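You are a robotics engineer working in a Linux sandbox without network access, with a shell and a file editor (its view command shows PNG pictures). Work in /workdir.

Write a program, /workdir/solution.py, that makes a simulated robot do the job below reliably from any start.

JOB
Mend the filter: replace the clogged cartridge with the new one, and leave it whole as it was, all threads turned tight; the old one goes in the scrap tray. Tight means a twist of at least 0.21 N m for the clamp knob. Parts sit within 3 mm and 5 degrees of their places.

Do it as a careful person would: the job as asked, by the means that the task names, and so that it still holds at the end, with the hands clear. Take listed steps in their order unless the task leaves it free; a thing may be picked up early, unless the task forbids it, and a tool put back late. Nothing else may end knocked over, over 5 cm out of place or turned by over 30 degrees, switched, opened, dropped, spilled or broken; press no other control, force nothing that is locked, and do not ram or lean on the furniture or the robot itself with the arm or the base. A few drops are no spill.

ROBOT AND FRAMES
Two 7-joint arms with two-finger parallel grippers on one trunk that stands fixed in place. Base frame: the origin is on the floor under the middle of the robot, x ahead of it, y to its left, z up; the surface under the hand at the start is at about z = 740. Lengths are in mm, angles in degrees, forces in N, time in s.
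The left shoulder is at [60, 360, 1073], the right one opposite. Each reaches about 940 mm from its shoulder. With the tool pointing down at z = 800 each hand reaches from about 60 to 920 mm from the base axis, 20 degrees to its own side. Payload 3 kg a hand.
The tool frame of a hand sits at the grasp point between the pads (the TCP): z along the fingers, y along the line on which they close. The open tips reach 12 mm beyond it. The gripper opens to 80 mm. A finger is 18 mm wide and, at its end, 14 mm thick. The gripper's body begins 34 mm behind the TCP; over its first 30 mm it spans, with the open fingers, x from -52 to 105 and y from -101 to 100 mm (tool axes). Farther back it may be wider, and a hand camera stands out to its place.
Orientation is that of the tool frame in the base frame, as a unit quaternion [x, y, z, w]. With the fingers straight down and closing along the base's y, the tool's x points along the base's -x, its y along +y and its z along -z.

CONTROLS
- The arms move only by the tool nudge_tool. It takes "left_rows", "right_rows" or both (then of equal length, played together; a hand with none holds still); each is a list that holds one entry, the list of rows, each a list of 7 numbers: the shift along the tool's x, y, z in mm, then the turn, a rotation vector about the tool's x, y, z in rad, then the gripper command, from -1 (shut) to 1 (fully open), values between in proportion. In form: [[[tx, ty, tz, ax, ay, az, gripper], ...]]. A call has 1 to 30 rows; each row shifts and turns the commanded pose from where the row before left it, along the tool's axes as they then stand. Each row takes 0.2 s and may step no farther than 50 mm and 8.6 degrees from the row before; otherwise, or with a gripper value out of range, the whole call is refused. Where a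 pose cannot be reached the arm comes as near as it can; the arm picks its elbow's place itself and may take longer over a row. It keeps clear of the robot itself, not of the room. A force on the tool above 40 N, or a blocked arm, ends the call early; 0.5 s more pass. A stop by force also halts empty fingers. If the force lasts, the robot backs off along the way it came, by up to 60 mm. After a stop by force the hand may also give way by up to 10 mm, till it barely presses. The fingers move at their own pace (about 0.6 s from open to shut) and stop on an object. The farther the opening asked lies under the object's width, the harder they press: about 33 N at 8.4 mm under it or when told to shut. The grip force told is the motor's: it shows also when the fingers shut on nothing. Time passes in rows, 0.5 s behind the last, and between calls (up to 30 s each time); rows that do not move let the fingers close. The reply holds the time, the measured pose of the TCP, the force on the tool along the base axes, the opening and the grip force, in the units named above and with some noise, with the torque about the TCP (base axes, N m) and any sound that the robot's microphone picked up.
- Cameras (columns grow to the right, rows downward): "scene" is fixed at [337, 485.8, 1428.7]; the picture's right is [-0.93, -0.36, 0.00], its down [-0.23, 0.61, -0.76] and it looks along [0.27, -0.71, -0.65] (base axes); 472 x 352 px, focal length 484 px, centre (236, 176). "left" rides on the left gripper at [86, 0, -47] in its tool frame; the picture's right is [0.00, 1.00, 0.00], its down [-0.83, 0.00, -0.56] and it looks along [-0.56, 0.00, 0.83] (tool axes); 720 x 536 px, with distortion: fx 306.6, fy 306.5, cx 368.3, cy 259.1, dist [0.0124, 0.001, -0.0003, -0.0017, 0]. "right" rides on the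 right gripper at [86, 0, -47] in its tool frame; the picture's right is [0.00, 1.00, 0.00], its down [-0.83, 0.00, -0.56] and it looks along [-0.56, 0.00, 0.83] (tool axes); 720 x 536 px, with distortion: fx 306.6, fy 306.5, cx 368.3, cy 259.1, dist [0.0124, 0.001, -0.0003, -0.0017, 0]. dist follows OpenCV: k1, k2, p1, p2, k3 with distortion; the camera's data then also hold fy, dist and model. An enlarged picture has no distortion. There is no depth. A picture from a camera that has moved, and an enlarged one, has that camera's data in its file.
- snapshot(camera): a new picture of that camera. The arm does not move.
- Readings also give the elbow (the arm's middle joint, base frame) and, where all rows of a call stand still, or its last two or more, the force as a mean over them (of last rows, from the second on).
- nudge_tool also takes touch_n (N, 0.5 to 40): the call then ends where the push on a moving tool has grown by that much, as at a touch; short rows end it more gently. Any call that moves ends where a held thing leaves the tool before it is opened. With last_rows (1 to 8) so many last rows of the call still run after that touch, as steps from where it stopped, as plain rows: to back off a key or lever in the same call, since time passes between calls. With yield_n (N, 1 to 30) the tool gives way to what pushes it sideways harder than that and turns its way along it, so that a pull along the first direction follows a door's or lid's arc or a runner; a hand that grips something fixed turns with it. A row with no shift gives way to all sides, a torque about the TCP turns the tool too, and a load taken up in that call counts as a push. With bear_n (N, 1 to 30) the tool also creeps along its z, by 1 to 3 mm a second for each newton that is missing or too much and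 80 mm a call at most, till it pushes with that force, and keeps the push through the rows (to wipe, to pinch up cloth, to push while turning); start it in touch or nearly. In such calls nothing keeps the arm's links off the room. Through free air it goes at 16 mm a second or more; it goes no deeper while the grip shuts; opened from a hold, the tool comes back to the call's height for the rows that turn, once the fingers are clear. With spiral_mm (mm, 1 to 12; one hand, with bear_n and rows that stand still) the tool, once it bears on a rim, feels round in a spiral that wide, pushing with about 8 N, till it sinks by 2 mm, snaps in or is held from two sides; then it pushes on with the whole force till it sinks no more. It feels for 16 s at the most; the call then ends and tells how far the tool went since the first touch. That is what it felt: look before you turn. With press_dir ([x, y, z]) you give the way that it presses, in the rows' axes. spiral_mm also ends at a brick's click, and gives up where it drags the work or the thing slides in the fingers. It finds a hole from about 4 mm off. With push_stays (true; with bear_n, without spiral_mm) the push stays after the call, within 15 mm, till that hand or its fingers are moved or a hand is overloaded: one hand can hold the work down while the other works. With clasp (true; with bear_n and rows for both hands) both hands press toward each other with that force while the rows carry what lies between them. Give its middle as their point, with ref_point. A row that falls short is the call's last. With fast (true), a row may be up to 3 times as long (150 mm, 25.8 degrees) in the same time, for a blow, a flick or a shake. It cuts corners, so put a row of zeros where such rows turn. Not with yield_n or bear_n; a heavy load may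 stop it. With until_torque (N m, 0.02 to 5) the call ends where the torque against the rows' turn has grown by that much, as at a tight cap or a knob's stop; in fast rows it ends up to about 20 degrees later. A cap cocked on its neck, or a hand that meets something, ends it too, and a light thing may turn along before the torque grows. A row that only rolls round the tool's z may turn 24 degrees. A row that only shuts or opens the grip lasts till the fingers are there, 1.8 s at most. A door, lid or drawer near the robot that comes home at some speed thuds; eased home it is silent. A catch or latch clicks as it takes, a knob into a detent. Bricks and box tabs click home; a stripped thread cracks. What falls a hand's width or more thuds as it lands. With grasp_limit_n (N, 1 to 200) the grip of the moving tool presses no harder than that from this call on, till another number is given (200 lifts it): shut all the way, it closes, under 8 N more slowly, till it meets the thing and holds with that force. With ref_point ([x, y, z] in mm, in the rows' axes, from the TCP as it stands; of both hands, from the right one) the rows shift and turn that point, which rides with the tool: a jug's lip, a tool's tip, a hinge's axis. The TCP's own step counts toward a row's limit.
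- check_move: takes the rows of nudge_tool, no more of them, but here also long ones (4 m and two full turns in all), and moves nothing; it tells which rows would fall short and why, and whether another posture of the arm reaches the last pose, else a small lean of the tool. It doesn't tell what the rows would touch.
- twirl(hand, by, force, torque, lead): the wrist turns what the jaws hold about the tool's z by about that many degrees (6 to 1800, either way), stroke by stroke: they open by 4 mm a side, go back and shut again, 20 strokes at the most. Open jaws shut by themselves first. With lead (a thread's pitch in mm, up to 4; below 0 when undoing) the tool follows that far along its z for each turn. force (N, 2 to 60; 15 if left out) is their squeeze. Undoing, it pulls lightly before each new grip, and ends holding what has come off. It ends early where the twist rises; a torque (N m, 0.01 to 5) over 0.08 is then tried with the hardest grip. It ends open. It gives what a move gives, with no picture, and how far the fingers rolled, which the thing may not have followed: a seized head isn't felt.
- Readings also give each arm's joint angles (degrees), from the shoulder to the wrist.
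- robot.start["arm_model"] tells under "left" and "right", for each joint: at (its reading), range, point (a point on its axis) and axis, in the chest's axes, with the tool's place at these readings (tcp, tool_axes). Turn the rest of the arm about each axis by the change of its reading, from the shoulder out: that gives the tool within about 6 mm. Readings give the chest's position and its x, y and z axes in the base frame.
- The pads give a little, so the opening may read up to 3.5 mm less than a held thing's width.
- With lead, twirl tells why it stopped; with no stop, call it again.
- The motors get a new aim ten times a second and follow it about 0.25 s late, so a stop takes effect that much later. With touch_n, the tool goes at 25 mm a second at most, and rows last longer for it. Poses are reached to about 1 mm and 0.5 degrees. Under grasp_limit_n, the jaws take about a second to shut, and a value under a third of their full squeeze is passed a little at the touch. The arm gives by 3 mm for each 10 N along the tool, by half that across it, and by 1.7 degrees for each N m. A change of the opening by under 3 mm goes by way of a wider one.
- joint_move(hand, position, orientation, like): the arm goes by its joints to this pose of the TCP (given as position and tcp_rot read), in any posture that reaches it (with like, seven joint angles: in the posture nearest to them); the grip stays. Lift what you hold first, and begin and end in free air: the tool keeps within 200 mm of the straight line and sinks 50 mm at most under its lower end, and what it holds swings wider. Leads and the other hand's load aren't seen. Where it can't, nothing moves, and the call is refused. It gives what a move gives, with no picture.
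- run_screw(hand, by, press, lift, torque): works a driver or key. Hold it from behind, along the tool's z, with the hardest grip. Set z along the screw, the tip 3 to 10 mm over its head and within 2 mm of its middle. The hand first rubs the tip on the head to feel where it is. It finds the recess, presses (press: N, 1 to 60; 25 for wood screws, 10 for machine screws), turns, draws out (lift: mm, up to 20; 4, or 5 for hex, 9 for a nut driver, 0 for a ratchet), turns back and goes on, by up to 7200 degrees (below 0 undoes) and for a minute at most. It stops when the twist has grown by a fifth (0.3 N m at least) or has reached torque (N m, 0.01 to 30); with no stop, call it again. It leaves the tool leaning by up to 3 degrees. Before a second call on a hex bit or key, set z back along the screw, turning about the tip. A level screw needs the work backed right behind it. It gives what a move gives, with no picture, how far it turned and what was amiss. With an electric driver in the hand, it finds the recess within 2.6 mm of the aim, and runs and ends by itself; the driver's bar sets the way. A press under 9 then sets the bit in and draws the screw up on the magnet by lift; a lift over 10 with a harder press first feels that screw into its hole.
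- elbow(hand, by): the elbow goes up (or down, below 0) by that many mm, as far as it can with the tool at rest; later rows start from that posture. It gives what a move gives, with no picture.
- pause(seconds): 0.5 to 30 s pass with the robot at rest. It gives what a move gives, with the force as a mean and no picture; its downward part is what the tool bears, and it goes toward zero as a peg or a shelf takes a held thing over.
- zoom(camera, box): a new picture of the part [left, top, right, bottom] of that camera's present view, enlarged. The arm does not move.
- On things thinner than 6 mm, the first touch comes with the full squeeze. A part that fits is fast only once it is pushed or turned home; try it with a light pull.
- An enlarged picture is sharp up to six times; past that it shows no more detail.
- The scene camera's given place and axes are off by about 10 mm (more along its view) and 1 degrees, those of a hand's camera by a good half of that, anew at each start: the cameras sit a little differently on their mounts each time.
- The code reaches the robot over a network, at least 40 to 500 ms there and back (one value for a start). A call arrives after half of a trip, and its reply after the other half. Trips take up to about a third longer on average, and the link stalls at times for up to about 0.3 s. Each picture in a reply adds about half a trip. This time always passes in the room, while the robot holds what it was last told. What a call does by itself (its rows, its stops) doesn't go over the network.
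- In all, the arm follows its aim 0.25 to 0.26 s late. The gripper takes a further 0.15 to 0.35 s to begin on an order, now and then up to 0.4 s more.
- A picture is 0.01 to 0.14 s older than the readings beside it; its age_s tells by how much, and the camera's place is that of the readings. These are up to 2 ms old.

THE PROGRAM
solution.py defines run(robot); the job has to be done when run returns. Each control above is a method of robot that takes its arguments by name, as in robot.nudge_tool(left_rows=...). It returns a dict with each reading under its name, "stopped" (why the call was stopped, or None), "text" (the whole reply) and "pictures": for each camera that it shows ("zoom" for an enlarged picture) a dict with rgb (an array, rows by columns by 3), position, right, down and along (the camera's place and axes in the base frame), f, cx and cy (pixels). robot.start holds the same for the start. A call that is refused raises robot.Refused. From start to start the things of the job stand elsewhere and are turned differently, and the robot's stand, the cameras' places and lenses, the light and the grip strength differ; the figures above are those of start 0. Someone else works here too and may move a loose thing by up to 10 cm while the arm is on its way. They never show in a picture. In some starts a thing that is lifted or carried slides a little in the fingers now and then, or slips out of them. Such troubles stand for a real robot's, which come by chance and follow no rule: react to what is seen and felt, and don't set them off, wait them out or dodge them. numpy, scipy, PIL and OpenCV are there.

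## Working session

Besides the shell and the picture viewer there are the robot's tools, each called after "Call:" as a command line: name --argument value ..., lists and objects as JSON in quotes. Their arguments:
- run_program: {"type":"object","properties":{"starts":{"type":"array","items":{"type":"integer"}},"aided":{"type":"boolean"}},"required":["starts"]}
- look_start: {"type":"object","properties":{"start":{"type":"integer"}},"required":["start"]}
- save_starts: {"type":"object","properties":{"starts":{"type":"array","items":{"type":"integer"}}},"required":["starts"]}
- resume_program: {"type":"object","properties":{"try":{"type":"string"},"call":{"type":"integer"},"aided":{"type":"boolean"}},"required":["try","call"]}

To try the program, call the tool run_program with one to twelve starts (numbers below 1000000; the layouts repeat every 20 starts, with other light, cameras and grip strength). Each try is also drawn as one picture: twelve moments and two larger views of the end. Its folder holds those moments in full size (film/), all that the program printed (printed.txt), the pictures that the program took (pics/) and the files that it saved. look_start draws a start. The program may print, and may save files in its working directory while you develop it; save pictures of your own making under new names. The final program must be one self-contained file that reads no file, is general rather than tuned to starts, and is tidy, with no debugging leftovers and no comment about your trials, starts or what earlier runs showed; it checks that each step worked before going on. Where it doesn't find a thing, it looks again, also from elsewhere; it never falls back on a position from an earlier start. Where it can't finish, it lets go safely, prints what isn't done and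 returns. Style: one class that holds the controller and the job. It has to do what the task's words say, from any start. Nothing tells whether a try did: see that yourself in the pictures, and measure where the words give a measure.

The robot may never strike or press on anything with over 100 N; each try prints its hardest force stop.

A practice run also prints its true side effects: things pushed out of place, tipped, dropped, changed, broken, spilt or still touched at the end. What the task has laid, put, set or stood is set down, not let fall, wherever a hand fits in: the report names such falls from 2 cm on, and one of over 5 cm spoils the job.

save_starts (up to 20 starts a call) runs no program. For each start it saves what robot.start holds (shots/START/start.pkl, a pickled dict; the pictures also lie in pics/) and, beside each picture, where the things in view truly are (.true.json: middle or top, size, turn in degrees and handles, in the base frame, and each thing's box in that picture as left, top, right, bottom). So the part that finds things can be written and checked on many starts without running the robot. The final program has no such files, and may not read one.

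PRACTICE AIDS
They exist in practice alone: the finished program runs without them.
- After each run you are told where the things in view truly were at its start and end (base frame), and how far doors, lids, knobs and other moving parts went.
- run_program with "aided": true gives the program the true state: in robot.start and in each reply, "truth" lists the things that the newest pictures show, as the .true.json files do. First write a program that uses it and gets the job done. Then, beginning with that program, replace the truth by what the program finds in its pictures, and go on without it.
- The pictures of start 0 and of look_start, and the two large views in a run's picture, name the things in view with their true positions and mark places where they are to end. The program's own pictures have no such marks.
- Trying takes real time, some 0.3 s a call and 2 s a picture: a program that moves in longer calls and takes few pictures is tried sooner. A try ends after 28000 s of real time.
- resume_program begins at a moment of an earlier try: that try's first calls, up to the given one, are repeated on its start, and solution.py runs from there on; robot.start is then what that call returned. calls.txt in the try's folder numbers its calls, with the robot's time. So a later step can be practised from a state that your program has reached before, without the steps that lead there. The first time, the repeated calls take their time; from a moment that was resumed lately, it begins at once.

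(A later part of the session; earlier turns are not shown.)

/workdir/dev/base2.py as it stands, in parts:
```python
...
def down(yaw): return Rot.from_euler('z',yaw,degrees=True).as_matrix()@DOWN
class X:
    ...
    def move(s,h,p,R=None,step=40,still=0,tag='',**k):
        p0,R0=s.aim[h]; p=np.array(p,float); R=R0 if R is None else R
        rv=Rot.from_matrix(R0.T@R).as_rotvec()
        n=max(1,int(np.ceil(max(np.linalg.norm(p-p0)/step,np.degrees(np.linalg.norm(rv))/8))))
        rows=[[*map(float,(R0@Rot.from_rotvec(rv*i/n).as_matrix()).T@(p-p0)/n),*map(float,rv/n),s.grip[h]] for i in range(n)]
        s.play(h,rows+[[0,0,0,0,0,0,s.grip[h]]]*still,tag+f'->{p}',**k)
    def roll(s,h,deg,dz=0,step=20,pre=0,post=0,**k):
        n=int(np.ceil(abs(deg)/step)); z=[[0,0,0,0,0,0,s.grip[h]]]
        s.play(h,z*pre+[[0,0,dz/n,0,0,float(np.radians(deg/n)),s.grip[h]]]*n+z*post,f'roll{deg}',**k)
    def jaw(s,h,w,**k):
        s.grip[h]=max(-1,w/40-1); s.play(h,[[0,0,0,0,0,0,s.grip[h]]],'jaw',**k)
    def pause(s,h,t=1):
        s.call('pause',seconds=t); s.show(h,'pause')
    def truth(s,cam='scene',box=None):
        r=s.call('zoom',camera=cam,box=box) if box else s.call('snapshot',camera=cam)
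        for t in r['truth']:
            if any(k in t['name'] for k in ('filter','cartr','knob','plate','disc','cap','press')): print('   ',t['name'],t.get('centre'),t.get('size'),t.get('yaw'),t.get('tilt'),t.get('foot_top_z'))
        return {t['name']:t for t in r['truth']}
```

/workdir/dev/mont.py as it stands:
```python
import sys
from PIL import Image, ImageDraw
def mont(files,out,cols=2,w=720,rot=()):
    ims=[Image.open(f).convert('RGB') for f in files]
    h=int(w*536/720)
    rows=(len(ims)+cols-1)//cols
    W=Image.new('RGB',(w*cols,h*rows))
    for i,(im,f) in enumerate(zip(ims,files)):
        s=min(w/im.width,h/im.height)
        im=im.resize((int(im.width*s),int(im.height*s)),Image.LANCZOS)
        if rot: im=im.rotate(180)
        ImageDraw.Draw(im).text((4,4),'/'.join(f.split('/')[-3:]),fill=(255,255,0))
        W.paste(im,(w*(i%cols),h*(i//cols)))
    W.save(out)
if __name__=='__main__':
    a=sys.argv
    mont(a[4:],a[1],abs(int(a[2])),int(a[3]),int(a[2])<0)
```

View /workdir/dev/m.png

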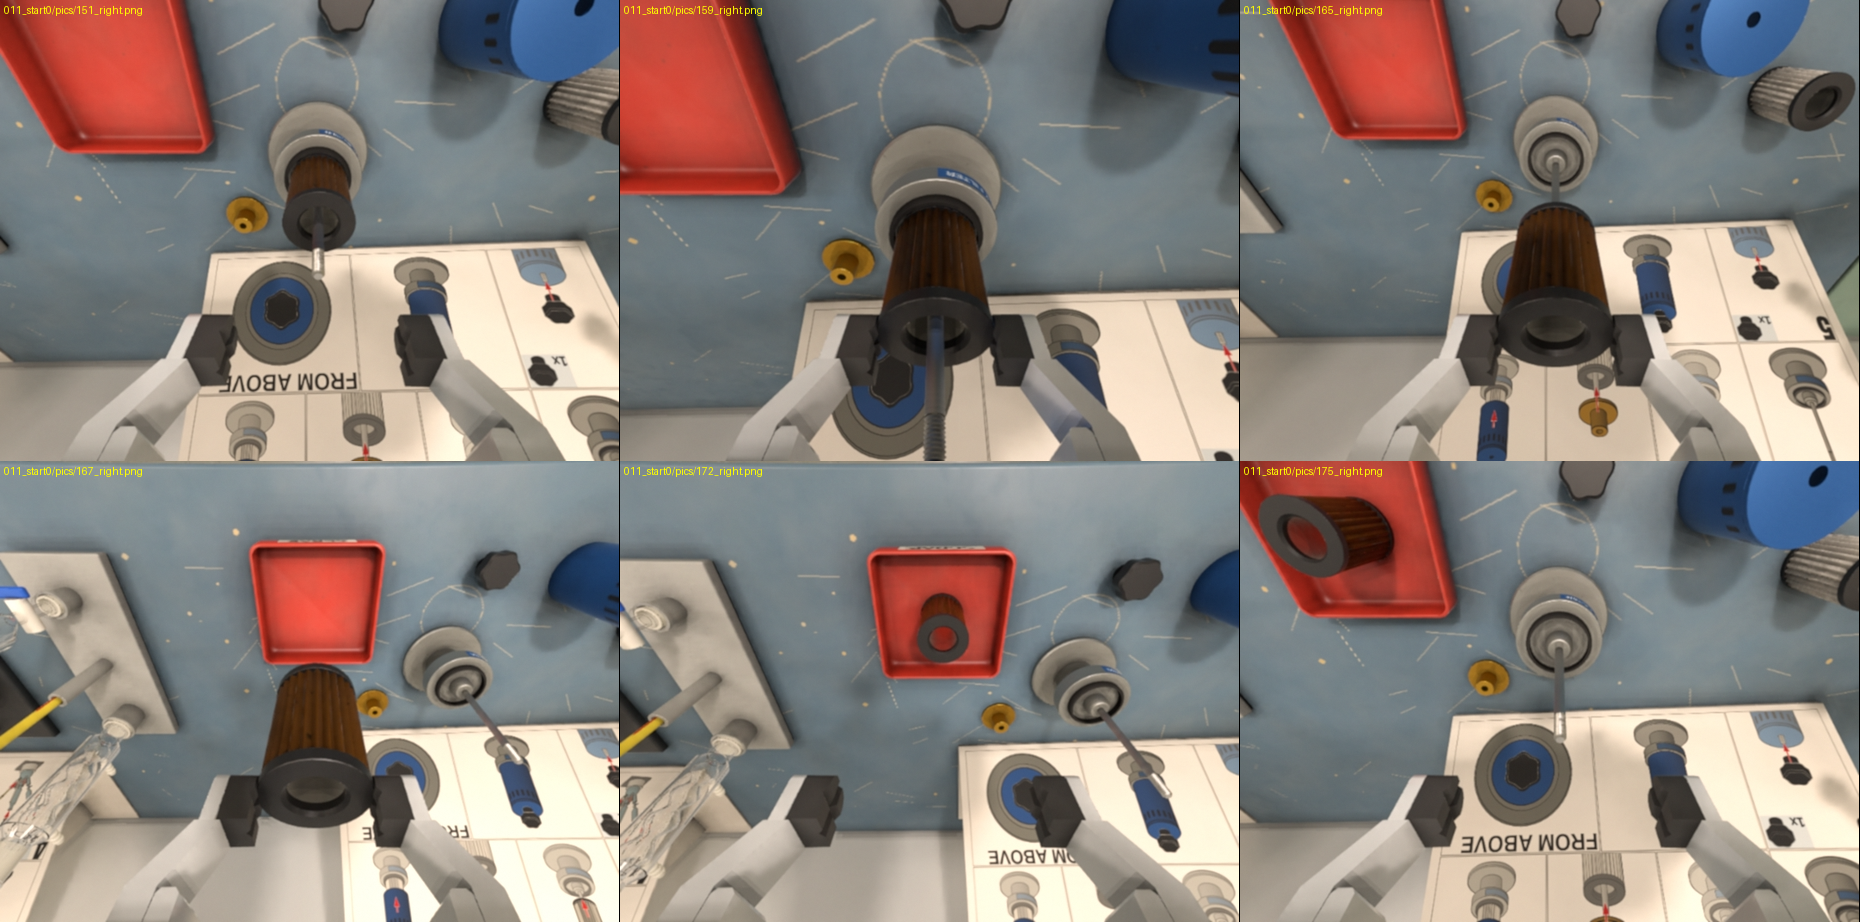

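```bash
cd /workdir; ls runs/011_start0; python3 dev/kin.py; python3 - <<'E'
import pickle,numpy as np
st=pickle.load(open('/workdir/shots/0/start.pkl','rb'))
for h in ('left','right'):
    print(h,st['arm_model'][h])
print([k for k in st])
for s in range(20):
    st=pickle.load(open(f'/workdir/shots/{s}/start.pkl','rb')); print(s,st['chest position'],st['left_position'],st['right_position'],st['left_tcp_rot'],st['right_tcp_rot'])
E
```

```text
calls.txt
film
film.png
pics
printed.txt
solution.py
(636, -99) -120 25 [18. 73.  9. 59. 68. 83. 49.] elbow [ 366.  246. 1086.] wrist [674.  99. 892.]
(636, -99) -90 38 [ 8. 60. 24. 89. 90. 51. 32.] elbow [ 363.  281. 1165.] wrist [590.  88. 908.]
(636, -99) -70 38 [  1.  61.  36.  94. 117.  36.   8.] elbow [ 367.  305. 1168.] wrist [561.  70. 920.]
(636, -99) -50 9 [  3.  59.  36.  98. 154.  40. -17.] elbow [ 363.  297. 1177.] wrist [536.  59. 917.]
(636, -99) -30 2 [  65.   54.  -26.  100. -161.   44.   12.] elbow [ 219.  103. 1197.] wrist [467. -22. 919.]
(636, -99) -10 37 [  69.   57.  -28.   96. -126.   41.   -9.] elbow [ 205.   90. 1185.] wrist [457. -54. 920.]
(636, -99) 10 42 [  59.   57.  -12.   90. -102.   56.  -30.] elbow [ 233.  104. 1179.] wrist [444. -88. 909.]
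(484, -108) -120 46 [ 19.  52.  13. 100.  77.  72.  31.] elbow [ 336.  243. 1202.] wrist [538.  76. 909.]
(484, -108) -90 51 [  9.  48.  27. 115. 110.  52.  12.] elbow [ 334.  276. 1230.] wrist [466.  77. 919.]
(484, -108) -70 26 [ -2.  53.  41. 119. 138.  45. -14.] elbow [ 351.  316. 1214.] wrist [440.  73. 919.]
(484, -108) -50 0 [-10.  62.  50. 123. 164.  54. -40.] elbow [ 370.  352. 1174.] wrist [406.  73. 901.]
(484, -108) -30 15 [  77.   43.  -22.  122. -149.   56.    4.] elbow [ 151.  103. 1252.] wrist [321. -21. 921.]
(484, -108) -10 43 [  74.   44.  -15.  117. -121.   58.  -12.] elbow [ 156.  100. 1246.] wrist [305. -59. 919.]
(484, -108) 10 52 [ 67.  47.  -4. 109. -99.  70. -24.] elbow [ 179.   99. 1229.] wrist [ 295. -105.  914.]
(556, 2) -120 44 [16. 54.  2. 94. 72. 85. 31.] elbow [ 351.  273. 1192.] wrist [610. 187. 909.]
(556, 2) -90 51 [ -0.  47.  22. 114.  95.  59.  19.] elbow [ 343.  331. 1232.] wrist [527. 187. 916.]
(556, 2) -70 45 [-15.  51.  39. 120. 119.  45.  -2.] elbow [ 350.  383. 1221.] wrist [495. 176. 921.]
(556, 2) -50 14 [-18.  53.  43. 125. 149.  50. -23.] elbow [ 352.  393. 1215.] wrist [463. 167. 914.]
(556, 2) -30 0 [  78.   46.  -35.  128. -163.   59.   20.] elbow [ 165.  101. 1243.] wrist [380.  68. 916.]
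(556, 2) -10 27 [  70.   43.  -24.  124. -136.   55.    1.] elbow [ 183.  118. 1254.] wrist [374.  32. 921.]
(556, 2) 10 54 [  66.   44.  -17.  118. -109.   60.  -14.] elbow [ 194.  118. 1246.] wrist [370.  -9. 918.]
(642, 130) -120 35 [ 3. 63.  1. 76. 61. 97. 36.] elbow [ 379.  341. 1142.] wrist [691. 319. 904.]
(642, 130) -90 49 [ -0.  50.   6. 103.  85.  74.  28.] elbow [ 354.  354. 1214.] wrist [601. 316. 911.]
(642, 130) -70 50 [-17.  48.  26. 114. 101.  54.  16.] elbow [ 343.  408. 1228.] wrist [556. 295. 918.]
(642, 130) -50 36 [-30.  53.  41. 118. 128.  43.  -8.] elbow [ 339.  456. 1213.] wrist [533. 279. 920.]
(642, 130) -30 6 [-32.  56.  46. 123. 157.  51. -30.] elbow [ 340.  468. 1202.] wrist [502. 261. 910.]
(642, 130) -10 8 [  64.   48.  -35.  124. -155.   54.   17.] elbow [ 225.  130. 1236.] wrist [455. 136. 917.]
(642, 130) 10 38 [  61.   47.  -29.  119. -126.   51.   -2.] elbow [ 230.  135. 1237.] wrist [460. 100. 921.]
(544, 151) -120 49 [  5.  50.  -2. 103.  62.  92.  24.] elbow [ 354.  339. 1215.] wrist [606. 330. 913.]
(544, 151) -90 51 [  4.  40.  -1. 123.  90.  78.  17.] elbow [ 327.  341. 1260.] wrist [518. 336. 917.]
(544, 151) -70 42 [-30.  44.  35. 131. 102.  53.   5.] elbow [ 315.  454. 1255.] wrist [474. 322. 921.]
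(544, 151) -50 32 [-30.  42.  36. 138. 132.  56. -11.] elbow [ 311.  447. 1262.] wrist [438. 303. 919.]
(544, 151) -30 13 [ 120.  -75. -123.  139.  151.   50.  -57.] elbow [ 278.  600. 1111.] wrist [414. 311. 882.]
(544, 151) -10 13 [  72.   41.  -34.  141. -151.   64.   18.] elbow [ 185.  131. 1269.] wrist [357. 157. 917.]
(544, 151) 10 37 [  60.   36.  -20.  137. -126.   64.    0.] elbow [ 211.  158. 1281.] wrist [363. 119. 921.]
(612, 286) -120 39 [-10.  60.  -1.  82.  51. 104.  29.] elbow [ 370.  413. 1160.] wrist [668. 469. 910.]
(612, 286) -90 51 [-13.  48.   1. 107.  73.  84.  25.] elbow [ 342.  424. 1225.] wrist [575. 472. 913.]
(612, 286) -70 53 [-20.  42.   9. 120.  91.  71.  19.] elbow [ 320.  441. 1253.] wrist [522. 450. 917.]
(612, 286) -50 45 [-37.  42.  29. 128. 111.  56.   5.] elbow [ 296.  490. 1257.] wrist [488. 422. 921.]
(612, 286) -30 26 [-48.  47.  41. 133. 137.  52. -16.] elbow [ 283.  529. 1241.] wrist [464. 400. 918.]
(612, 286) -10 4 [-60.  60.  51. 137. 160.  60. -42.] elbow [ 267.  586. 1185.] wrist [436. 377. 899.]
(612, 286) 10 18 [  55.   43.  -34.  135. -146.   59.   15.] elbow [ 250.  171. 1260.] wrist [434. 232. 918.]
(484, 108) -120 54 [  9.  44.  -1. 114.  66.  87.  20.] elbow [ 335.  315. 1243.] wrist [551. 283. 916.]
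(484, 108) -90 42 [-13.  39.  21. 132.  89.  64.  11.] elbow [ 318.  387. 1271.] wrist [467. 293. 919.]
(484, 108) -70 34 [-15.  37.  26. 140. 115.  62.  -1.] elbow [ 310.  391. 1281.] wrist [422. 282. 921.]
(484, 108) -50 22 [-20.  38.  33. 146. 142.  64. -15.] elbow [ 310.  403. 1279.] wrist [383. 264. 918.]
(484, 108) -30 7 [-48.  65.  52. 148. 156.  66. -51.] elbow [ 315.  545. 1159.] wrist [353. 262. 889.]
(484, 108) -10 23 [  76.   36.  -29.  146. -141.   66.   12.] elbow [ 156.  131. 1285.] wrist [299. 122. 919.]
(484, 108) 10 34 [  76.   37.  -25.  139. -114.   62.    0.] elbow [ 153.  126. 1281.] wrist [303.  76. 921.]
left {'at': [20.38, 0.12, 4.59, 106.66, -0.01, 73.22, 25.0], 'range': [[-164.0, 164.0], [-99.0, 99.0], [-164.0, 164.0], [6.0, 174.0], [-164.0, 164.0], [-33.0, 179.0], [-209.0, 119.0]], 'point': [[60.0, 360.0, 0.0], [60.0, 360.0, 0.0], [60.6, 359.8, 316.0], [135.4, 324.9, 315.8], [490.3, 159.7, 283.9], [490.3, 159.7, 283.9], [570.0, 122.5, 176.9]], 'axis': [[0.0, 0.0, -1.0], [0.3483, 0.9374, 0.0], [-0.002, 0.0007, -1.0], [0.4222, 0.9065, -0.0002], [-0.8679, 0.4042, 0.2888], [0.4222, 0.9065, 0.0], [0.0, 0.0, 1.0]], 'slides': [False, False, False, False, False, False, False], 'tcp': [570.0, 122.5, 76.9], 'tool_axes': [[-1.0, -0.0003, 0.0], [-0.0003, 1.0, 0.0], [0.0, 0.0, -1.0]]}
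right {'at': [6.0, -16.25, 7.25, 133.58, 2.27, 62.58, 11.89], 'range': [[-164.0, 164.0], [-99.0, 99.0], [-164.0, 164.0], [6.0, 174.0], [-164.0, 164.0], [-33.0, 179.0], [-209.0, 119.0]], 'point': [[60.0, -360.0, 0.0], [60.0, -360.0, 0.0], [-28.0, -369.2, 303.4], [49.1, -350.7, 326.3], [419.1, -269.3, 222.6], [419.1, -269.3, 222.6], [505.2, -251.2, 115.5]], 'axis': [[0.0, 0.0, 1.0], [-0.1045, 0.9945, 0.0], [-0.2784, -0.0293, 0.96], [-0.2241, 0.9739, -0.0353], [0.8685, 0.1831, -0.4607], [-0.2064, 0.9785, -0.0001], [-0.0001, -0.0001, -1.0]], 'slides': [False, False, False, False, False, False, False], 'tcp': [505.2, -251.2, 15.5], 'tool_axes': [[-1.0, -0.0004, 0.0001], [-0.0004, 1.0, -0.0001], [-0.0001, -0.0001, -1.0]]}
['stopped', 'text', 'clock', 'left_position', 'left_tcp_rot', 'left_wrist_force', 'left_torque', 'left_width', 'left_grasp_force', 'left_joint angles', 'left_elbow', 'right_position', 'right_tcp_rot', 'right_wrist_force', 'right_torque', 'right_width', 'right_grasp_force', 'right_joint angles', 'right_elbow', 'chest position', 'chest axes', 'pictures', 'arm_model']
0 [0.0, 0.0, 1072.9] [570.1, 122.6, 1149.9] [505.1, -250.9, 1088.7] [0.0, 1.0, 0.0, 0.0] [0.0, 1.0, 0.0, 0.0]
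1 [-0.1, 0.1, 1072.9] [635.6, 213.5, 1069.6] [566.9, -262.6, 1153.8] [0.0, 1.0, 0.0, 0.0] [0.0, 1.0, 0.0, 0.0]
2 [-0.0, 0.1, 1072.9] [496.1, 351.8, 1091.2] [544.6, -102.1, 1099.5] [0.0, 1.0, 0.0, 0.0] [0.0, 1.0, 0.0, 0.0]
3 [0.2, 0.0, 1073.1] [483.5, 249.3, 1074.7] [572.0, -195.7, 1092.6] [0.0, 1.0, 0.0, 0.0] [0.0, 1.0, 0.0, 0.0]
4 [0.1, 0.1, 1073.0] [524.4, 98.2, 1098.5] [560.5, -281.4, 1069.0] [0.0, 1.0, 0.0, 0.0] [-0.001, 1.0, 0.0, 0.0]
5 [0.0, -0.0, 1072.8] [407.5, 50.2, 1094.5] [556.0, -339.9, 1087.5] [0.0, 1.0, 0.0, 0.0] [0.0, 1.0, 0.0, 0.0]
6 [0.0, 0.2, 1073.1] [589.9, 220.7, 1082.9] [663.2, -164.3, 1141.3] [0.0, 1.0, 0.0, 0.0] [0.0, 1.0, 0.0, 0.0]
7 [0.1, -0.0, 1072.9] [626.7, 285.4, 1117.9] [586.7, -249.0, 1087.3] [0.0, 1.0, 0.0, 0.0] [0.0, 1.0, 0.0, 0.0]
8 [-0.0, -0.1, 1073.1] [405.5, 355.7, 1141.5] [407.0, -53.0, 1072.6] [0.0, 1.0, 0.0, 0.0] [0.0, 1.0, 0.0, 0.0]
9 [-0.0, -0.0, 1072.8] [405.2, 66.1, 1098.2] [468.0, -320.2, 1106.6] [0.0, 1.0, 0.0, 0.0] [0.0, 1.0, 0.0, 0.0]
10 [-0.1, -0.2, 1073.0] [596.1, 304.0, 1071.1] [640.2, -252.5, 1081.0] [0.0, 1.0, 0.0, 0.0] [0.0, 1.0, 0.0, 0.0]
11 [-0.0, -0.0, 1073.0] [584.8, 276.4, 1165.5] [546.0, -265.7, 1108.3] [0.001, 1.0, -0.001, 0.0] [0.0, 1.0, 0.0, 0.0]
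12 [-0.0, -0.1, 1073.1] [578.2, 301.8, 1161.4] [517.3, -172.8, 1146.4] [0.0, 1.0, 0.0, 0.0] [0.0, 1.0, 0.0, 0.0]
13 [-0.1, -0.0, 1072.9] [659.1, 159.6, 1102.3] [584.8, -307.6, 1116.3] [0.0, 1.0, 0.0, 0.0] [0.0, 1.0, 0.0, 0.0]
14 [-0.1, 0.1, 1073.1] [544.3, 258.6, 1089.0] [545.1, -236.5, 1064.4] [0.0, 1.0, 0.0, 0.0] [0.0, 1.0, 0.0, 0.0]
15 [0.0, 0.0, 1073.0] [522.5, 176.3, 1104.9] [624.6, -303.1, 1146.1] [0.0, 1.0, 0.0, 0.0] [0.0, 1.0, 0.0, 0.0]
16 [-0.0, -0.0, 1072.9] [528.8, 353.9, 1094.0] [552.1, -79.7, 1153.9] [0.0, 1.0, 0.0, 0.0] [0.0, 1.0, 0.0, 0.0]
17 [0.0, -0.0, 1073.1] [487.4, 282.7, 1140.4] [665.0, -166.0, 1106.3] [0.0, 1.0, 0.0, 0.0] [0.0, 1.0, 0.0, 0.0]
18 [0.1, -0.1, 1073.1] [575.8, 145.9, 1128.6] [457.2, -313.1, 1108.3] [0.0, 1.0, 0.0, 0.0] [0.0, 1.0, 0.0, 0.0]
19 [-0.2, -0.1, 1073.1] [508.8, 244.2, 1107.4] [600.3, -245.3, 1124.6] [0.0, 1.0, 0.0, 0.0] [-0.001, 1.0, 0.0, 0.0]
```

```bash
cd /workdir; cat dev/base2.py > solution.py; cat >> solution.py <<'E'
def side(phi,th):
    z=np.array([np.cos(np.radians(phi))*np.cos(np.radians(th)),np.sin(np.radians(phi))*np.cos(np.radians(th)),-np.sin(np.radians(th))])
    y=np.cross(z,[0,0,1]); y/=np.linalg.norm(y); return np.c_[np.cross(y,z),y,z]
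def run(robot):
    x=X(robot); w='left'; h='right'; sg=-1
    T={t['name']:t for t in robot.start['truth']}; c=np.array(T['filter base']['centre'],float)
    x.move(w,[c[0]-60,c[1]+150,1150],down(0))
    phi=-sg*75; R=side(phi,10); d=np.array([np.cos(np.radians(phi)),np.sin(np.radians(phi)),0])
    p=np.array([c[0],c[1],794])-4*d
    x.move(h,p-90*d+[0,0,260],R); print(x.r[h+'_joint angles'],x.r[h+'_elbow'])
    x.move(h,p-70*d+[0,0,60],R,still=2); print(x.r[h+'_joint angles'],x.r[h+'_elbow']); x.truth(h)
    x.move(h,p+[0,0,15],R,step=10,touch_n=5)
    x.move(h,p,R,step=5,touch_n=5,still=2); x.truth(h); x.truth('scene',[120,100,360,280])
    x.jaw(h,0); x.pause(h); x.truth(h)
    x.move(w,[c[0],c[1],1050],down(0)); x.jaw(w,44)
    x.move(w,[c[0],c[1],940],step=15,still=2); x.truth(w)
    x.move(w,[c[0],c[1],903],step=5,still=2,touch_n=5); x.truth(w); x.truth('scene',[120,60,360,240])
    for a in (-80,-80,80,80,60,-60):
        x.roll(w,a); x.pause(h,0.5)
E
```

```text
(no output)
```

Call:
run_program --starts '[0]' --aided true

```text
start 0: the program crashed; ended at 40 s after 21 calls; force stops 0; side effects: mf base is still touched; picture: runs/012_start0/film.png
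truly, at the start (base frame, mm): filter base middle [636.0, -99.0, 817.0], turned -97.0 degrees; new cartridge middle [590.0, 101.0, 770.0], turned 17.0 degrees; filter hood middle [636.0, -99.0, 839.0], turned -97.0 degrees; clamp knob middle [636.0, -99.0, 897.0], turned -97.0 degrees; scrap top [565.0, -255.0, 744.0], turned -90.0 degrees; dropping funnel middle [552.0, -500.0, 846.0], turned -90.0 degrees; scrap tray middle [565.0, -255.0, 754.0], turned -90.0 degrees; yellow thermometer middle [630.0, -500.0, 861.0], turned -90.0 degrees; bulb condenser middle [716.0, -500.0, 850.0], turned -90.0 degrees; glassware holder middle [630.0, -500.0, 782.0], turned -90.0 degrees; leaflet middle [840.0, -16.0, 873.0], turned -88.0 degrees
truly, at the end (base frame, mm): filter base middle [637.0, -99.0, 817.0], turned -97.0 degrees; new cartridge middle [590.0, 101.0, 770.0], turned 17.0 degrees; pressure plate middle [636.0, -99.0, 866.0], turned -97.0 degrees; filter hood middle [637.0, -99.0, 839.0], turned -97.0 degrees; clamp knob middle [637.0, -99.0, 897.0], turned -97.0 degrees; scrap tray middle [565.0, -255.0, 754.0], turned -90.0 degrees; leaflet middle [840.0, -16.0, 873.0], turned -88.0 degrees; glassware holder middle [630.0, -500.0, 782.0], turned -90.0 degrees; dropping funnel middle [552.0, -500.0, 846.0], turned -90.0 degrees
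590.0, 101.0, 770.0] [42.0, 42.0, 60.0] 17.0 0 [740.0, 800.0]
    pressure plate [636.0, -99.0, 866.0] [43.0, 43.0, 22.0] -97.0 0 [855.0, 877.0]
    filter hood [637.0, -100.0, 839.0] [58.0, 58.0, 88.0] -97.0 0 [795.0, 883.0]
    clamp knob [637.0, -100.0, 897.0] [33.0, 33.0, 28.0] -97.0 0 [883.0, 911.0]
roll-80 t 36.0 l [636.9 -99.  910.1] rv [-0.2 -0.1 80.3] F [0.0, -0.6, -0.4] T [0.0, 0.01, -0.02] w 44.3 0.0 j7 116.4 
pause t 37.5 r [ 635.4 -103.4  793.1] rv [ 79.5 -14.5 -92.7] F [-0.13, -0.73, 0.29] T [0.03, 0.13, 0.07] w 65.0 34.0 j7 20.4 
roll-80 t 40.0 l [636.  -99.3 910.2] rv [ -0.1  -0.1 109.2] F [0.4, -0.3, 0.1] T [-0.01, 0.02, 0.01] w 44.3 0.0 j7 118.5 ['left hand out of reach, approached as far as the arm can: row 2 (row 2: joint 7 at its end (1 is at the shoulder); short by 0.0 mm and 11.0 degrees)']
Traceback (most recent call last):
  File "solution.py", line 67, in run
    x.roll(w,a); x.pause(h,0.5)
    ~~~~~~^^^^^
  File "solution.py", line 39, in roll
    s.play(h,z*pre+[[0,0,dz/n,0,0,float(np.radians(deg/n)),s.grip[h]]]*n+z*post,f'roll{deg}',**k)
    ~~~~~~^^^^^^^^^^^^^^^^^^^^^^^^^^^^^^^^^^^^^^^^^^^^^^^^^^^^^^^^^^^^^^^^^^^^^^^^^^^^^^^^^^^^^^^
  File "solution.py", line 30, in play
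    if 'out of reach' in s.r['text']: raise RuntimeError(s.r['text'])
                                      ^^^^^^^^^^^^^^^^^^^^^^^^^^^^^^^
RuntimeError: clock: 40.0
left_position: [636.0, -99.3, 910.2]
left_tcp_rot: [0.815, -0.579, 0.001, 0.0]
left_wrist_force: [0.4, -0.3, 0.1]
left_torque: [-0.01, 0.02, 0.01]
left_width: 44.3
left_grasp_force: 0.0
left_joint angles: [82.4, 85.4, -90.4, 72.9, 85.8, 91.6, 118.5]
left_elbow: [187.6, 60.8, 1097.8]
left hand out of reach, approached as far as the arm can: row 2 (row 2: joint 7 at its end (1 is at the shoulder); short by 0.0 mm and 11.0 degrees)
right_position: [635.4, -103.3, 793.1]
right_tcp_rot: [0.607, 0.468, 0.508, -0.392]
right_wrist_force: [-0.3, 0.8, 1.2]
right_torque: [-0.02, 0.05, -0.01]
right_width: 65.0
right_grasp_force: 33.3
right_joint angles: [5.5, 45.6, 4.1, 112.4, 107.1, 69.5, 20.4]
right_elbow: [340.0, -324.6, 1235.2]
left joints allow a turn about the tool's z of: [330.0, 0.0]
chest position: [0.0, 0.0, 1072.9]
chest axes: [[1.0, -0.0001, 0.0], [0.0001, 1.0, 0.0], [0.0, 0.0, 1.0]]
```

```bash
cd /workdir; grep -v '^    ' runs/012_start0/printed.txt | head -24 | cut -c1-420; python3 dev/mont.py dev/m.png 3 620 runs/012_start0/pics/0[01]*_{right,left,zoom}.png; ls runs/012_start0/pics
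```

```text
->[ 576.   51. 1150.] t 1.2 l [ 576.1   51.3 1152.6] rv [0.1 0.  0.1] F [-0.1, 0.4, 0.5] T [0.0, -0.02, -0.01] w 80.3 0.1 j7 31.7 
->[ 611.67 -189.8  1054.  ] t 5.4 r [ 610.6 -189.8 1054.3] rv [ 79.6 -14.6 -92.7] F [-0.8, -0.3, 0.1] T [-0.03, 0.01, 0.0] w 80.3 0.0 j7 43.9 
[0.3, 6.9, -0.4, 130.0, 93.8, 72.6, 43.9] [182.6, -356.6, 1375.8]
->[ 616.85 -170.48  854.  ] t 8.1 r [ 617.2 -170.2  853.2] rv [ 79.6 -14.5 -92.6] F [0.11, 0.0, -0.57] T [-0.04, -0.01, 0.01] w 80.3 0.0 j7 23.4 
[0.4, 34.2, 1.6, 122.2, 100.7, 73.4, 23.4] [305.8, -356.6, 1285.6]
->[ 634.96 -102.86  809.  ] t 13.2 r [ 635.  -103.4  808.9] rv [ 79.6 -14.5 -92.6] F [-0.7, -0.2, -0.1] T [0.0, 0.03, 0.01] w 80.3 0.1 j7 21.2 
->[ 634.96 -102.86  794.  ] t 15.3 r [ 635.7 -103.1  793.1] rv [ 79.4 -14.6 -92.7] F [0.04, -0.44, -0.1] T [0.01, -0.02, 0.01] w 80.3 0.1 j7 20.5 
jaw t 19.0 r [ 635.5 -103.   793.2] rv [ 79.5 -14.4 -92.6] F [-0.09, 0.0, 0.23] T [-0.04, 0.03, 0.11] w 65.2 33.3 j7 20.4 
pause t 21.1 r [ 635.5 -103.   793.2] rv [ 79.6 -14.5 -92.6] F [-0.05, 0.06, 0.09] T [0.06, 0.12, -0.08] w 65.2 33.5 j7 20.4 
->[ 636.  -99. 1050.] t 23.9 l [ 636.8 -102.  1051.7] rv [0.1 0.1 0.1] F [0.0, 0.0, 0.8] T [-0.03, 0.05, -0.01] w 80.3 0.1 j7 41.6 
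jaw t 25.6 l [ 636.8 -101.7 1051.2] rv [-0.  0.  0.] F [-0.06, -0.26, 0.13] T [0.0, 0.02, 0.0] w 44.0 0.1 j7 41.5 
->[636. -99. 940.] t 28.8 l [635.2 -97.5 939.2] rv [-0.  0.  0.] F [-0.27, 0.15, -0.27] T [-0.03, 0.02, -0.02] w 44.0 0.1 j7 41.9 
->[636. -99. 903.] t 32.5 l [636.  -99.6 909.3] rv [-0.1  0.   0. ] F [1.0, 0.2, 0.8] T [-0.01, 0.0, -0.02] w 43.8 0.1 j7 42.1 ["stopped in row 9 (left hand): the force on the tool changed by as much as was asked (hand on the other arm); the commanded pose now lies on the row's line, as far along as the tool got"]
roll-80 t 36.0 l [636.9 -99.  910.1] rv [-0.2 -0.1 80.3] F [0.0, -0.6, -0.4] T [0.0, 0.01, -0.02] w 44.3 0.0 j7 116.4 
pause t 37.5 r [ 635.4 -103.4  793.1] rv [ 79.5 -14.5 -92.7] F [-0.13, -0.73, 0.29] T [0.03, 0.13, 0.07] w 65.0 34.0 j7 20.4 
roll-80 t 40.0 l [636.  -99.3 910.2] rv [ -0.1  -0.1 109.2] F [0.4, -0.3, 0.1] T [-0.01, 0.02, 0.01] w 44.3 0.0 j7 118.5 ['left hand out of reach, approached as far as the arm can: row 2 (row 2: joint 7 at its end (1 is at the shoulder); short by 0.0 mm and 11.0 degrees)']
Traceback (most recent call last):
  File "solution.py", line 67, in run
  File "solution.py", line 39, in roll
  File "solution.py", line 30, in play
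RuntimeError: clock: 40.0
000_left.json
000_left.png
000_right.json
000_right.png
000_scene.json
000_scene.png
005_right.json
005_right.png
009_right.json
009_right.png
010_zoom.json
010_zoom.png
014_right.json
014_right.png
019_left.json
019_left.png
022_left.json
022_left.png
023_zoom.json
023_zoom.png
```

View /workdir/runs/012_start0/film.png

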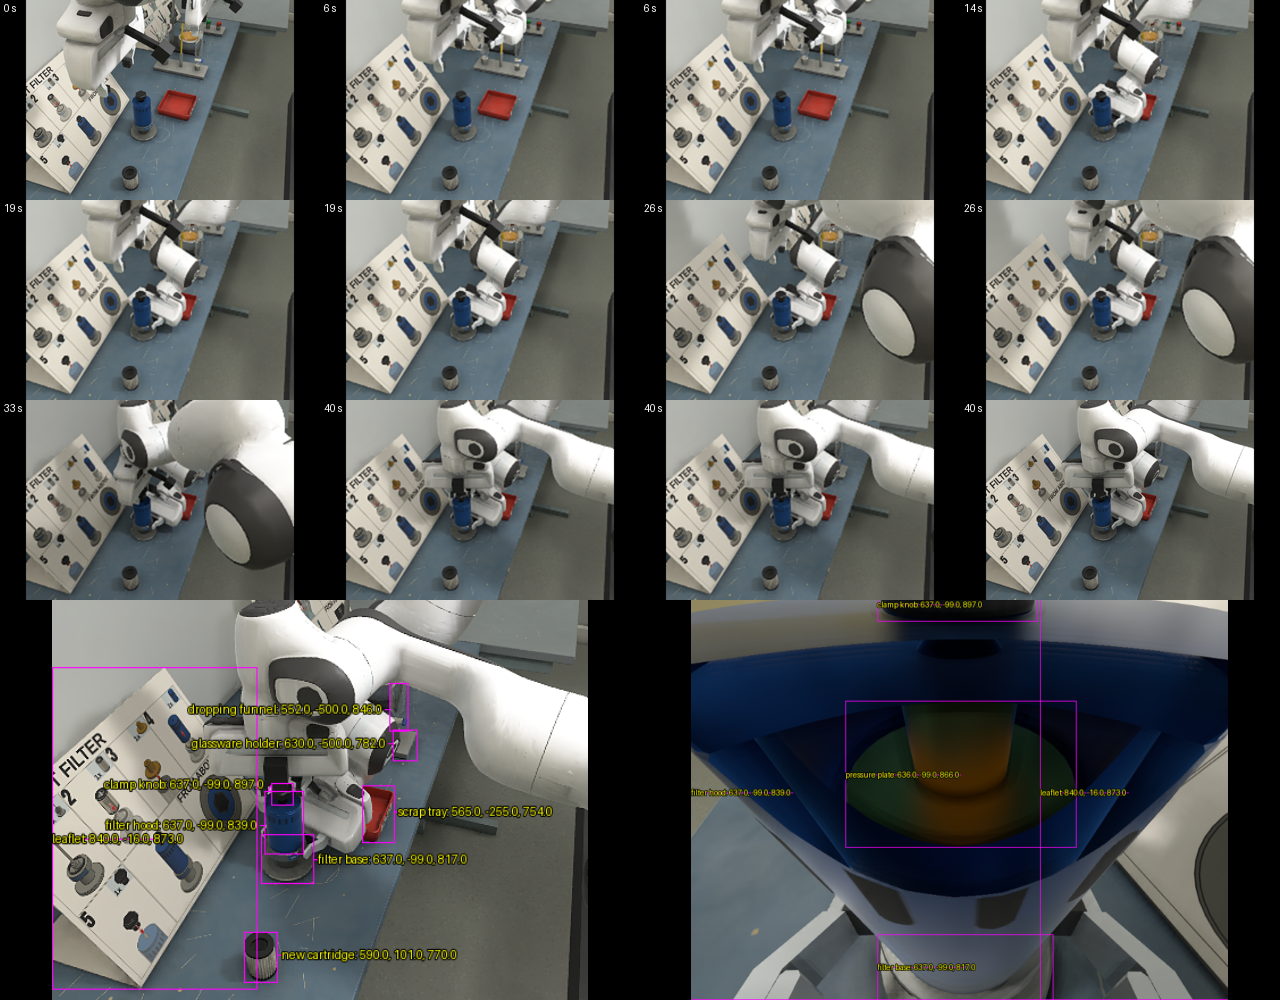

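```bash
cd /workdir; python3 dev/mont.py dev/m.png 2 900 runs/012_start0/pics/{010_zoom,023_zoom,019_left,022_left}.png
```

```text
(no output)
```

View /workdir/dev/m.png

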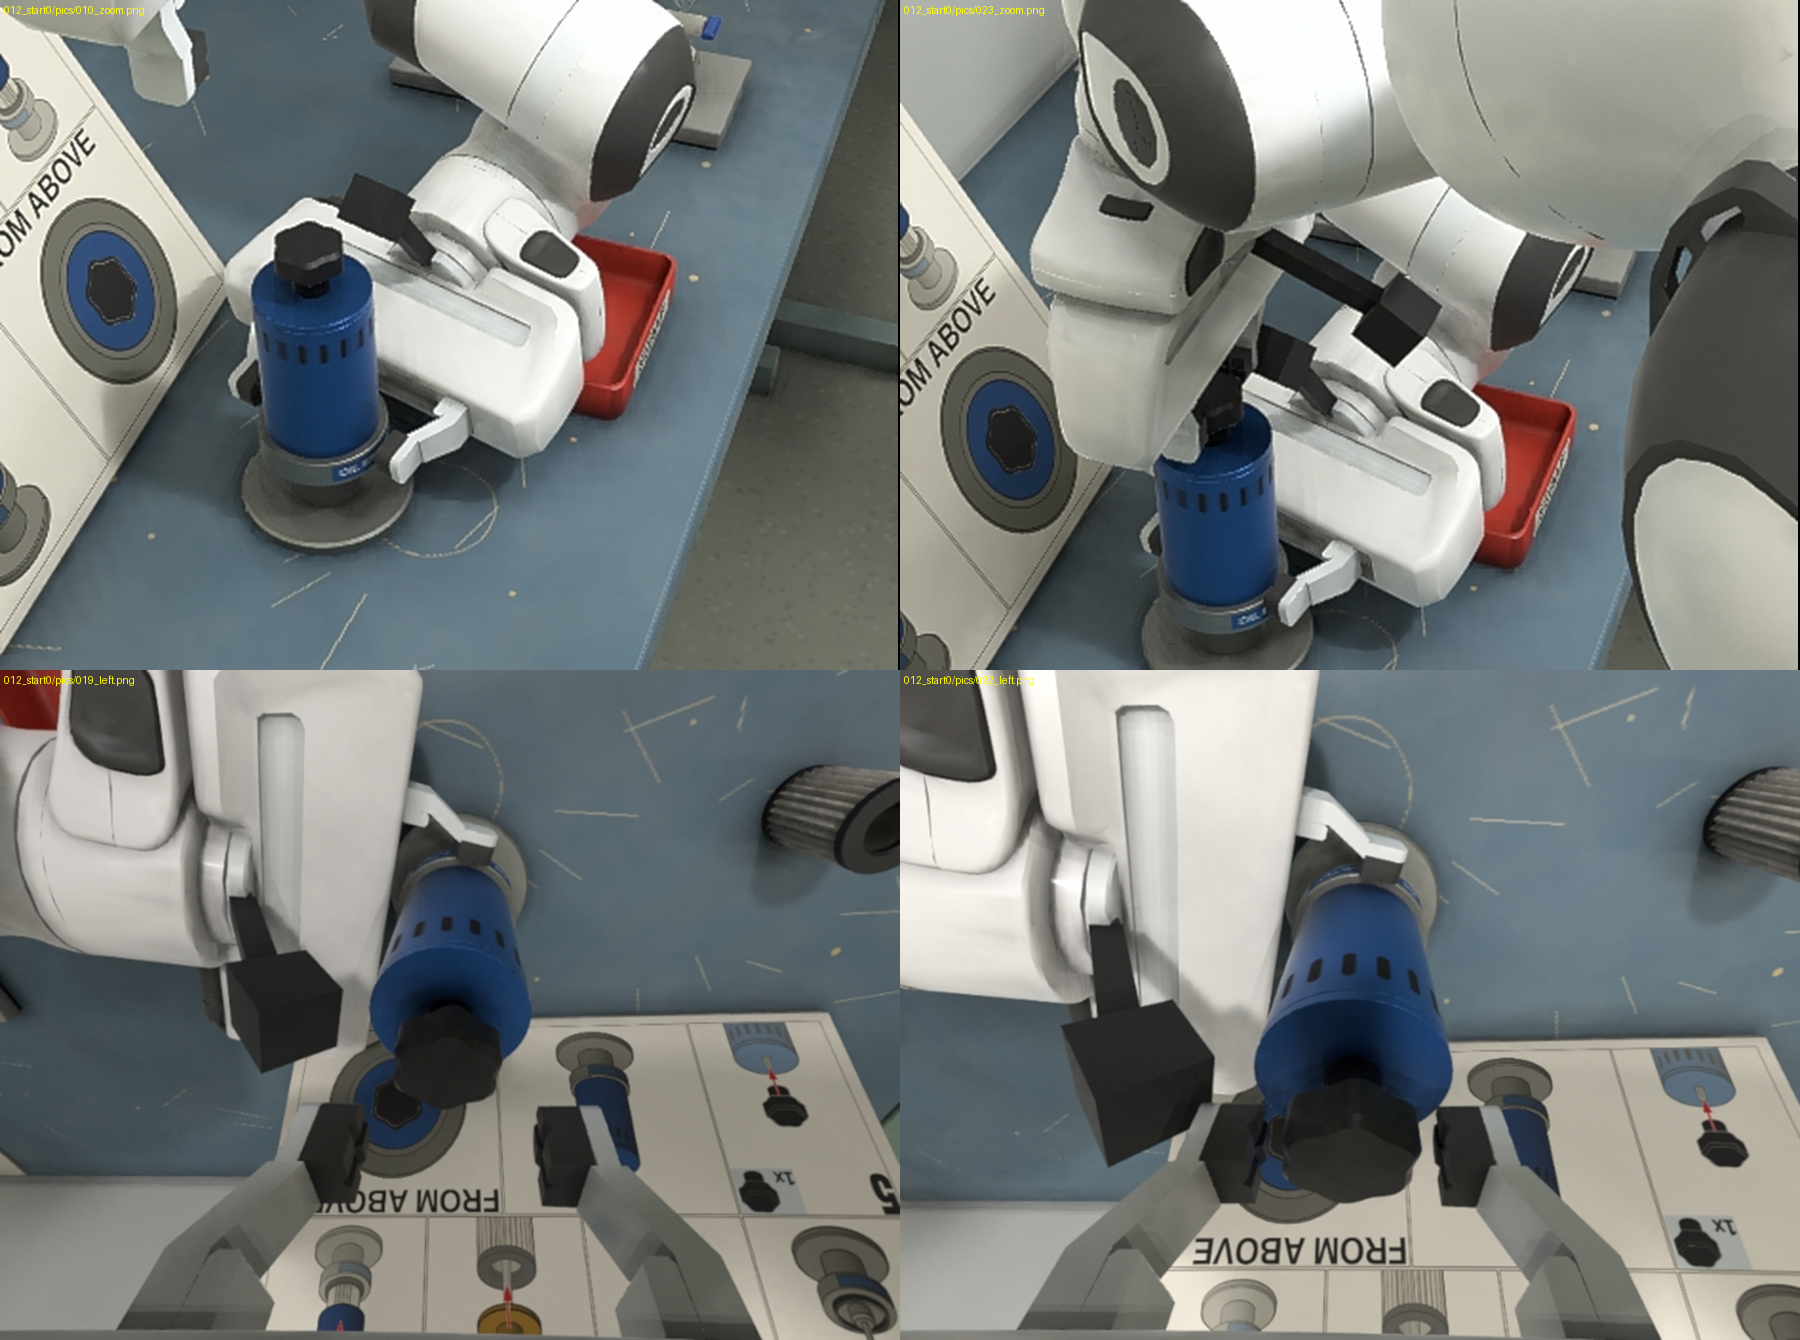

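```bash
mkdir -p /workdir/dev && cd /workdir && cat > dev/core.py <<'E'
import cv2
import numpy as np
from scipy import ndimage
from scipy.optimize import least_squares
from scipy.spatial.transform import Rotation
np.set_printoptions(precision=2,suppress=True,linewidth=160)

SIDE = {"left": 1, "right": -1}
TABLE = 740.0

class Core:
    def __init__(self, robot):
        self.robot = robot
        self.state = robot.start
        self.aim = {}
        self.jaws = {}
        for hand in SIDE:
            self.sync(hand)
            self.jaws[hand] = -1.0 if self.state[hand+'_grasp_force']>5 else min(1.0,self.state[hand+'_width']/40-1)

    @staticmethod
    def frame(yaw, tilt=0.0):
        return Rotation.from_euler("ZY", [yaw, 180 - tilt], degrees=True).as_matrix()

    def read(self, hand, name):
        return np.array(self.state[f"{hand}_{name}"], float)

    def pose(self, hand):
        return self.read(hand, "position"), Rotation.from_quat(self.read(hand, "tcp_rot")).as_matrix()

    def sync(self, hand):
        self.aim[hand] = self.pose(hand)

    def call(self, name, **arguments):
        reply = getattr(self.robot, name)(**arguments)
        if "left_position" in reply:
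            self.state = reply
        return reply

    @staticmethod
    def angles(axes):
        yaw = np.degrees(np.arctan2(-axes[0, 1], axes[1, 1]))
        return yaw, np.degrees(np.arctan2(-axes[2, 0], -axes[2, 2]))

    @staticmethod
    def azimuth(hand, point):
        return np.degrees(np.arctan2(point[1] - SIDE[hand] * 360, point[0] - 60))

    def unwrap(self, hand, point, yaw, tilt):
        middle = self.azimuth(hand, point) - SIDE[hand] * (45 if tilt > -60 else -120)
        return middle + (yaw - middle + 180) % 360 - 180

    def show(s,h,tag=''):
        r=s.state; p,R=s.pose(h)
        ex=[l[:150] for l in r['text'].split('\n') if not l.startswith(('left_','right_','chest','clock','left joints','right joints'))]
        print(tag,'t',r['clock'],h[0],p,'yt',np.array(s.angles(R)).round(1),'F',r.get(h+'_mean force',r[h+'_wrist_force']),'T',r[h+'_torque'],'w',r[h+'_width'],r[h+'_grasp_force'],'j',np.round(r[h+'_joint angles']).astype(int),ex or '')

    def play(self, hand, rows, **options):
        for first in range(0, len(rows), 30):
            batch = [[*map(float, row), self.jaws[hand]] for row in rows[first:first + 30]]
            reply = self.call("nudge_tool", **{hand + "_rows": [batch]}, **options)
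            point, axes = self.aim[hand]
            for row in batch:
                point, axes = point + axes @ row[:3], axes @ Rotation.from_rotvec(row[3:6]).as_matrix()
            self.aim[hand] = point, axes
            short = "out of reach" in reply["text"]
            if reply["stopped"] or short or "bear_n" in options:
                self.sync(hand)
            if reply["stopped"] or short:
                return reply["stopped"] or "out of reach"
        return None

    def move(self, hand, point, yaw=None, tilt=None, step=40.0, rest=0, **options):
        start, axes = self.aim[hand]
        yaw0, tilt0 = self.angles(axes)
        yaw, tilt = yaw0 if yaw is None else yaw, tilt0 if tilt is None else tilt
        first = np.r_[start, self.unwrap(hand, start, yaw0, tilt0), tilt0]
        last = np.r_[point, self.unwrap(hand, point, yaw, tilt), tilt]
        count = int(max(np.linalg.norm((last - first)[:3]) / step, np.linalg.norm((last - first)[3:]) / 7.5)) + 1
        rows = []
        for way in np.linspace(first, last, count + 1)[1:]:
            turned = self.frame(*way[3:])
            rows.append(np.r_[axes.T @ (way[:3] - start), Rotation.from_matrix(axes.T @ turned).as_rotvec()])
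            start, axes = way[:3], turned
        r=self.play(hand, rows + [np.zeros(6)] * rest, **options)
        self.show(hand,f'->{np.round(point,1)}')
        return r

    def jaw(self, hand, width, **options):
        self.jaws[hand] = float(np.clip(width / 40 - 1, -1, 1))
        r=self.play(hand, [np.zeros(6)], **options)
        self.show(hand,'jaw')
        return r
E
cat dev/core.py > solution.py; cat >> solution.py <<'E'
SURVEY=[(480,170,1120,0,0),(560,60,1070,55,0),(500,130,1090,-5,-25),(560,230,1080,-80,15),(620,120,1060,-140,0)]
def run(robot):
    x=Core(robot)
    for h,s in SIDE.items():
        x.move(h,[420,s*400,1150],0,0)
    for h,s in SIDE.items():
        for X,Y,Z,yaw,tilt in SURVEY:
            x.move(h,[X,s*Y,Z],s*yaw,tilt,rest=3)
            x.call('snapshot',camera=h)
        x.move(h,[420,s*400,1150],0,0)
    x.call('snapshot',camera='scene')
E
python3 -c "
exec(open('dev/core.py').read())
print(Core.frame(0,0),Core.frame(30,20),Core.angles(Core.frame(130,-80)))"
```

```text
[[-1.  0.  0.]
 [ 0.  1.  0.]
 [-0.  0. -1.]] [[-0.81 -0.5   0.3 ]
 [-0.47  0.87  0.17]
 [-0.34  0.   -0.94]] (np.float64(130.0), np.float64(-80.00000000000001))
```

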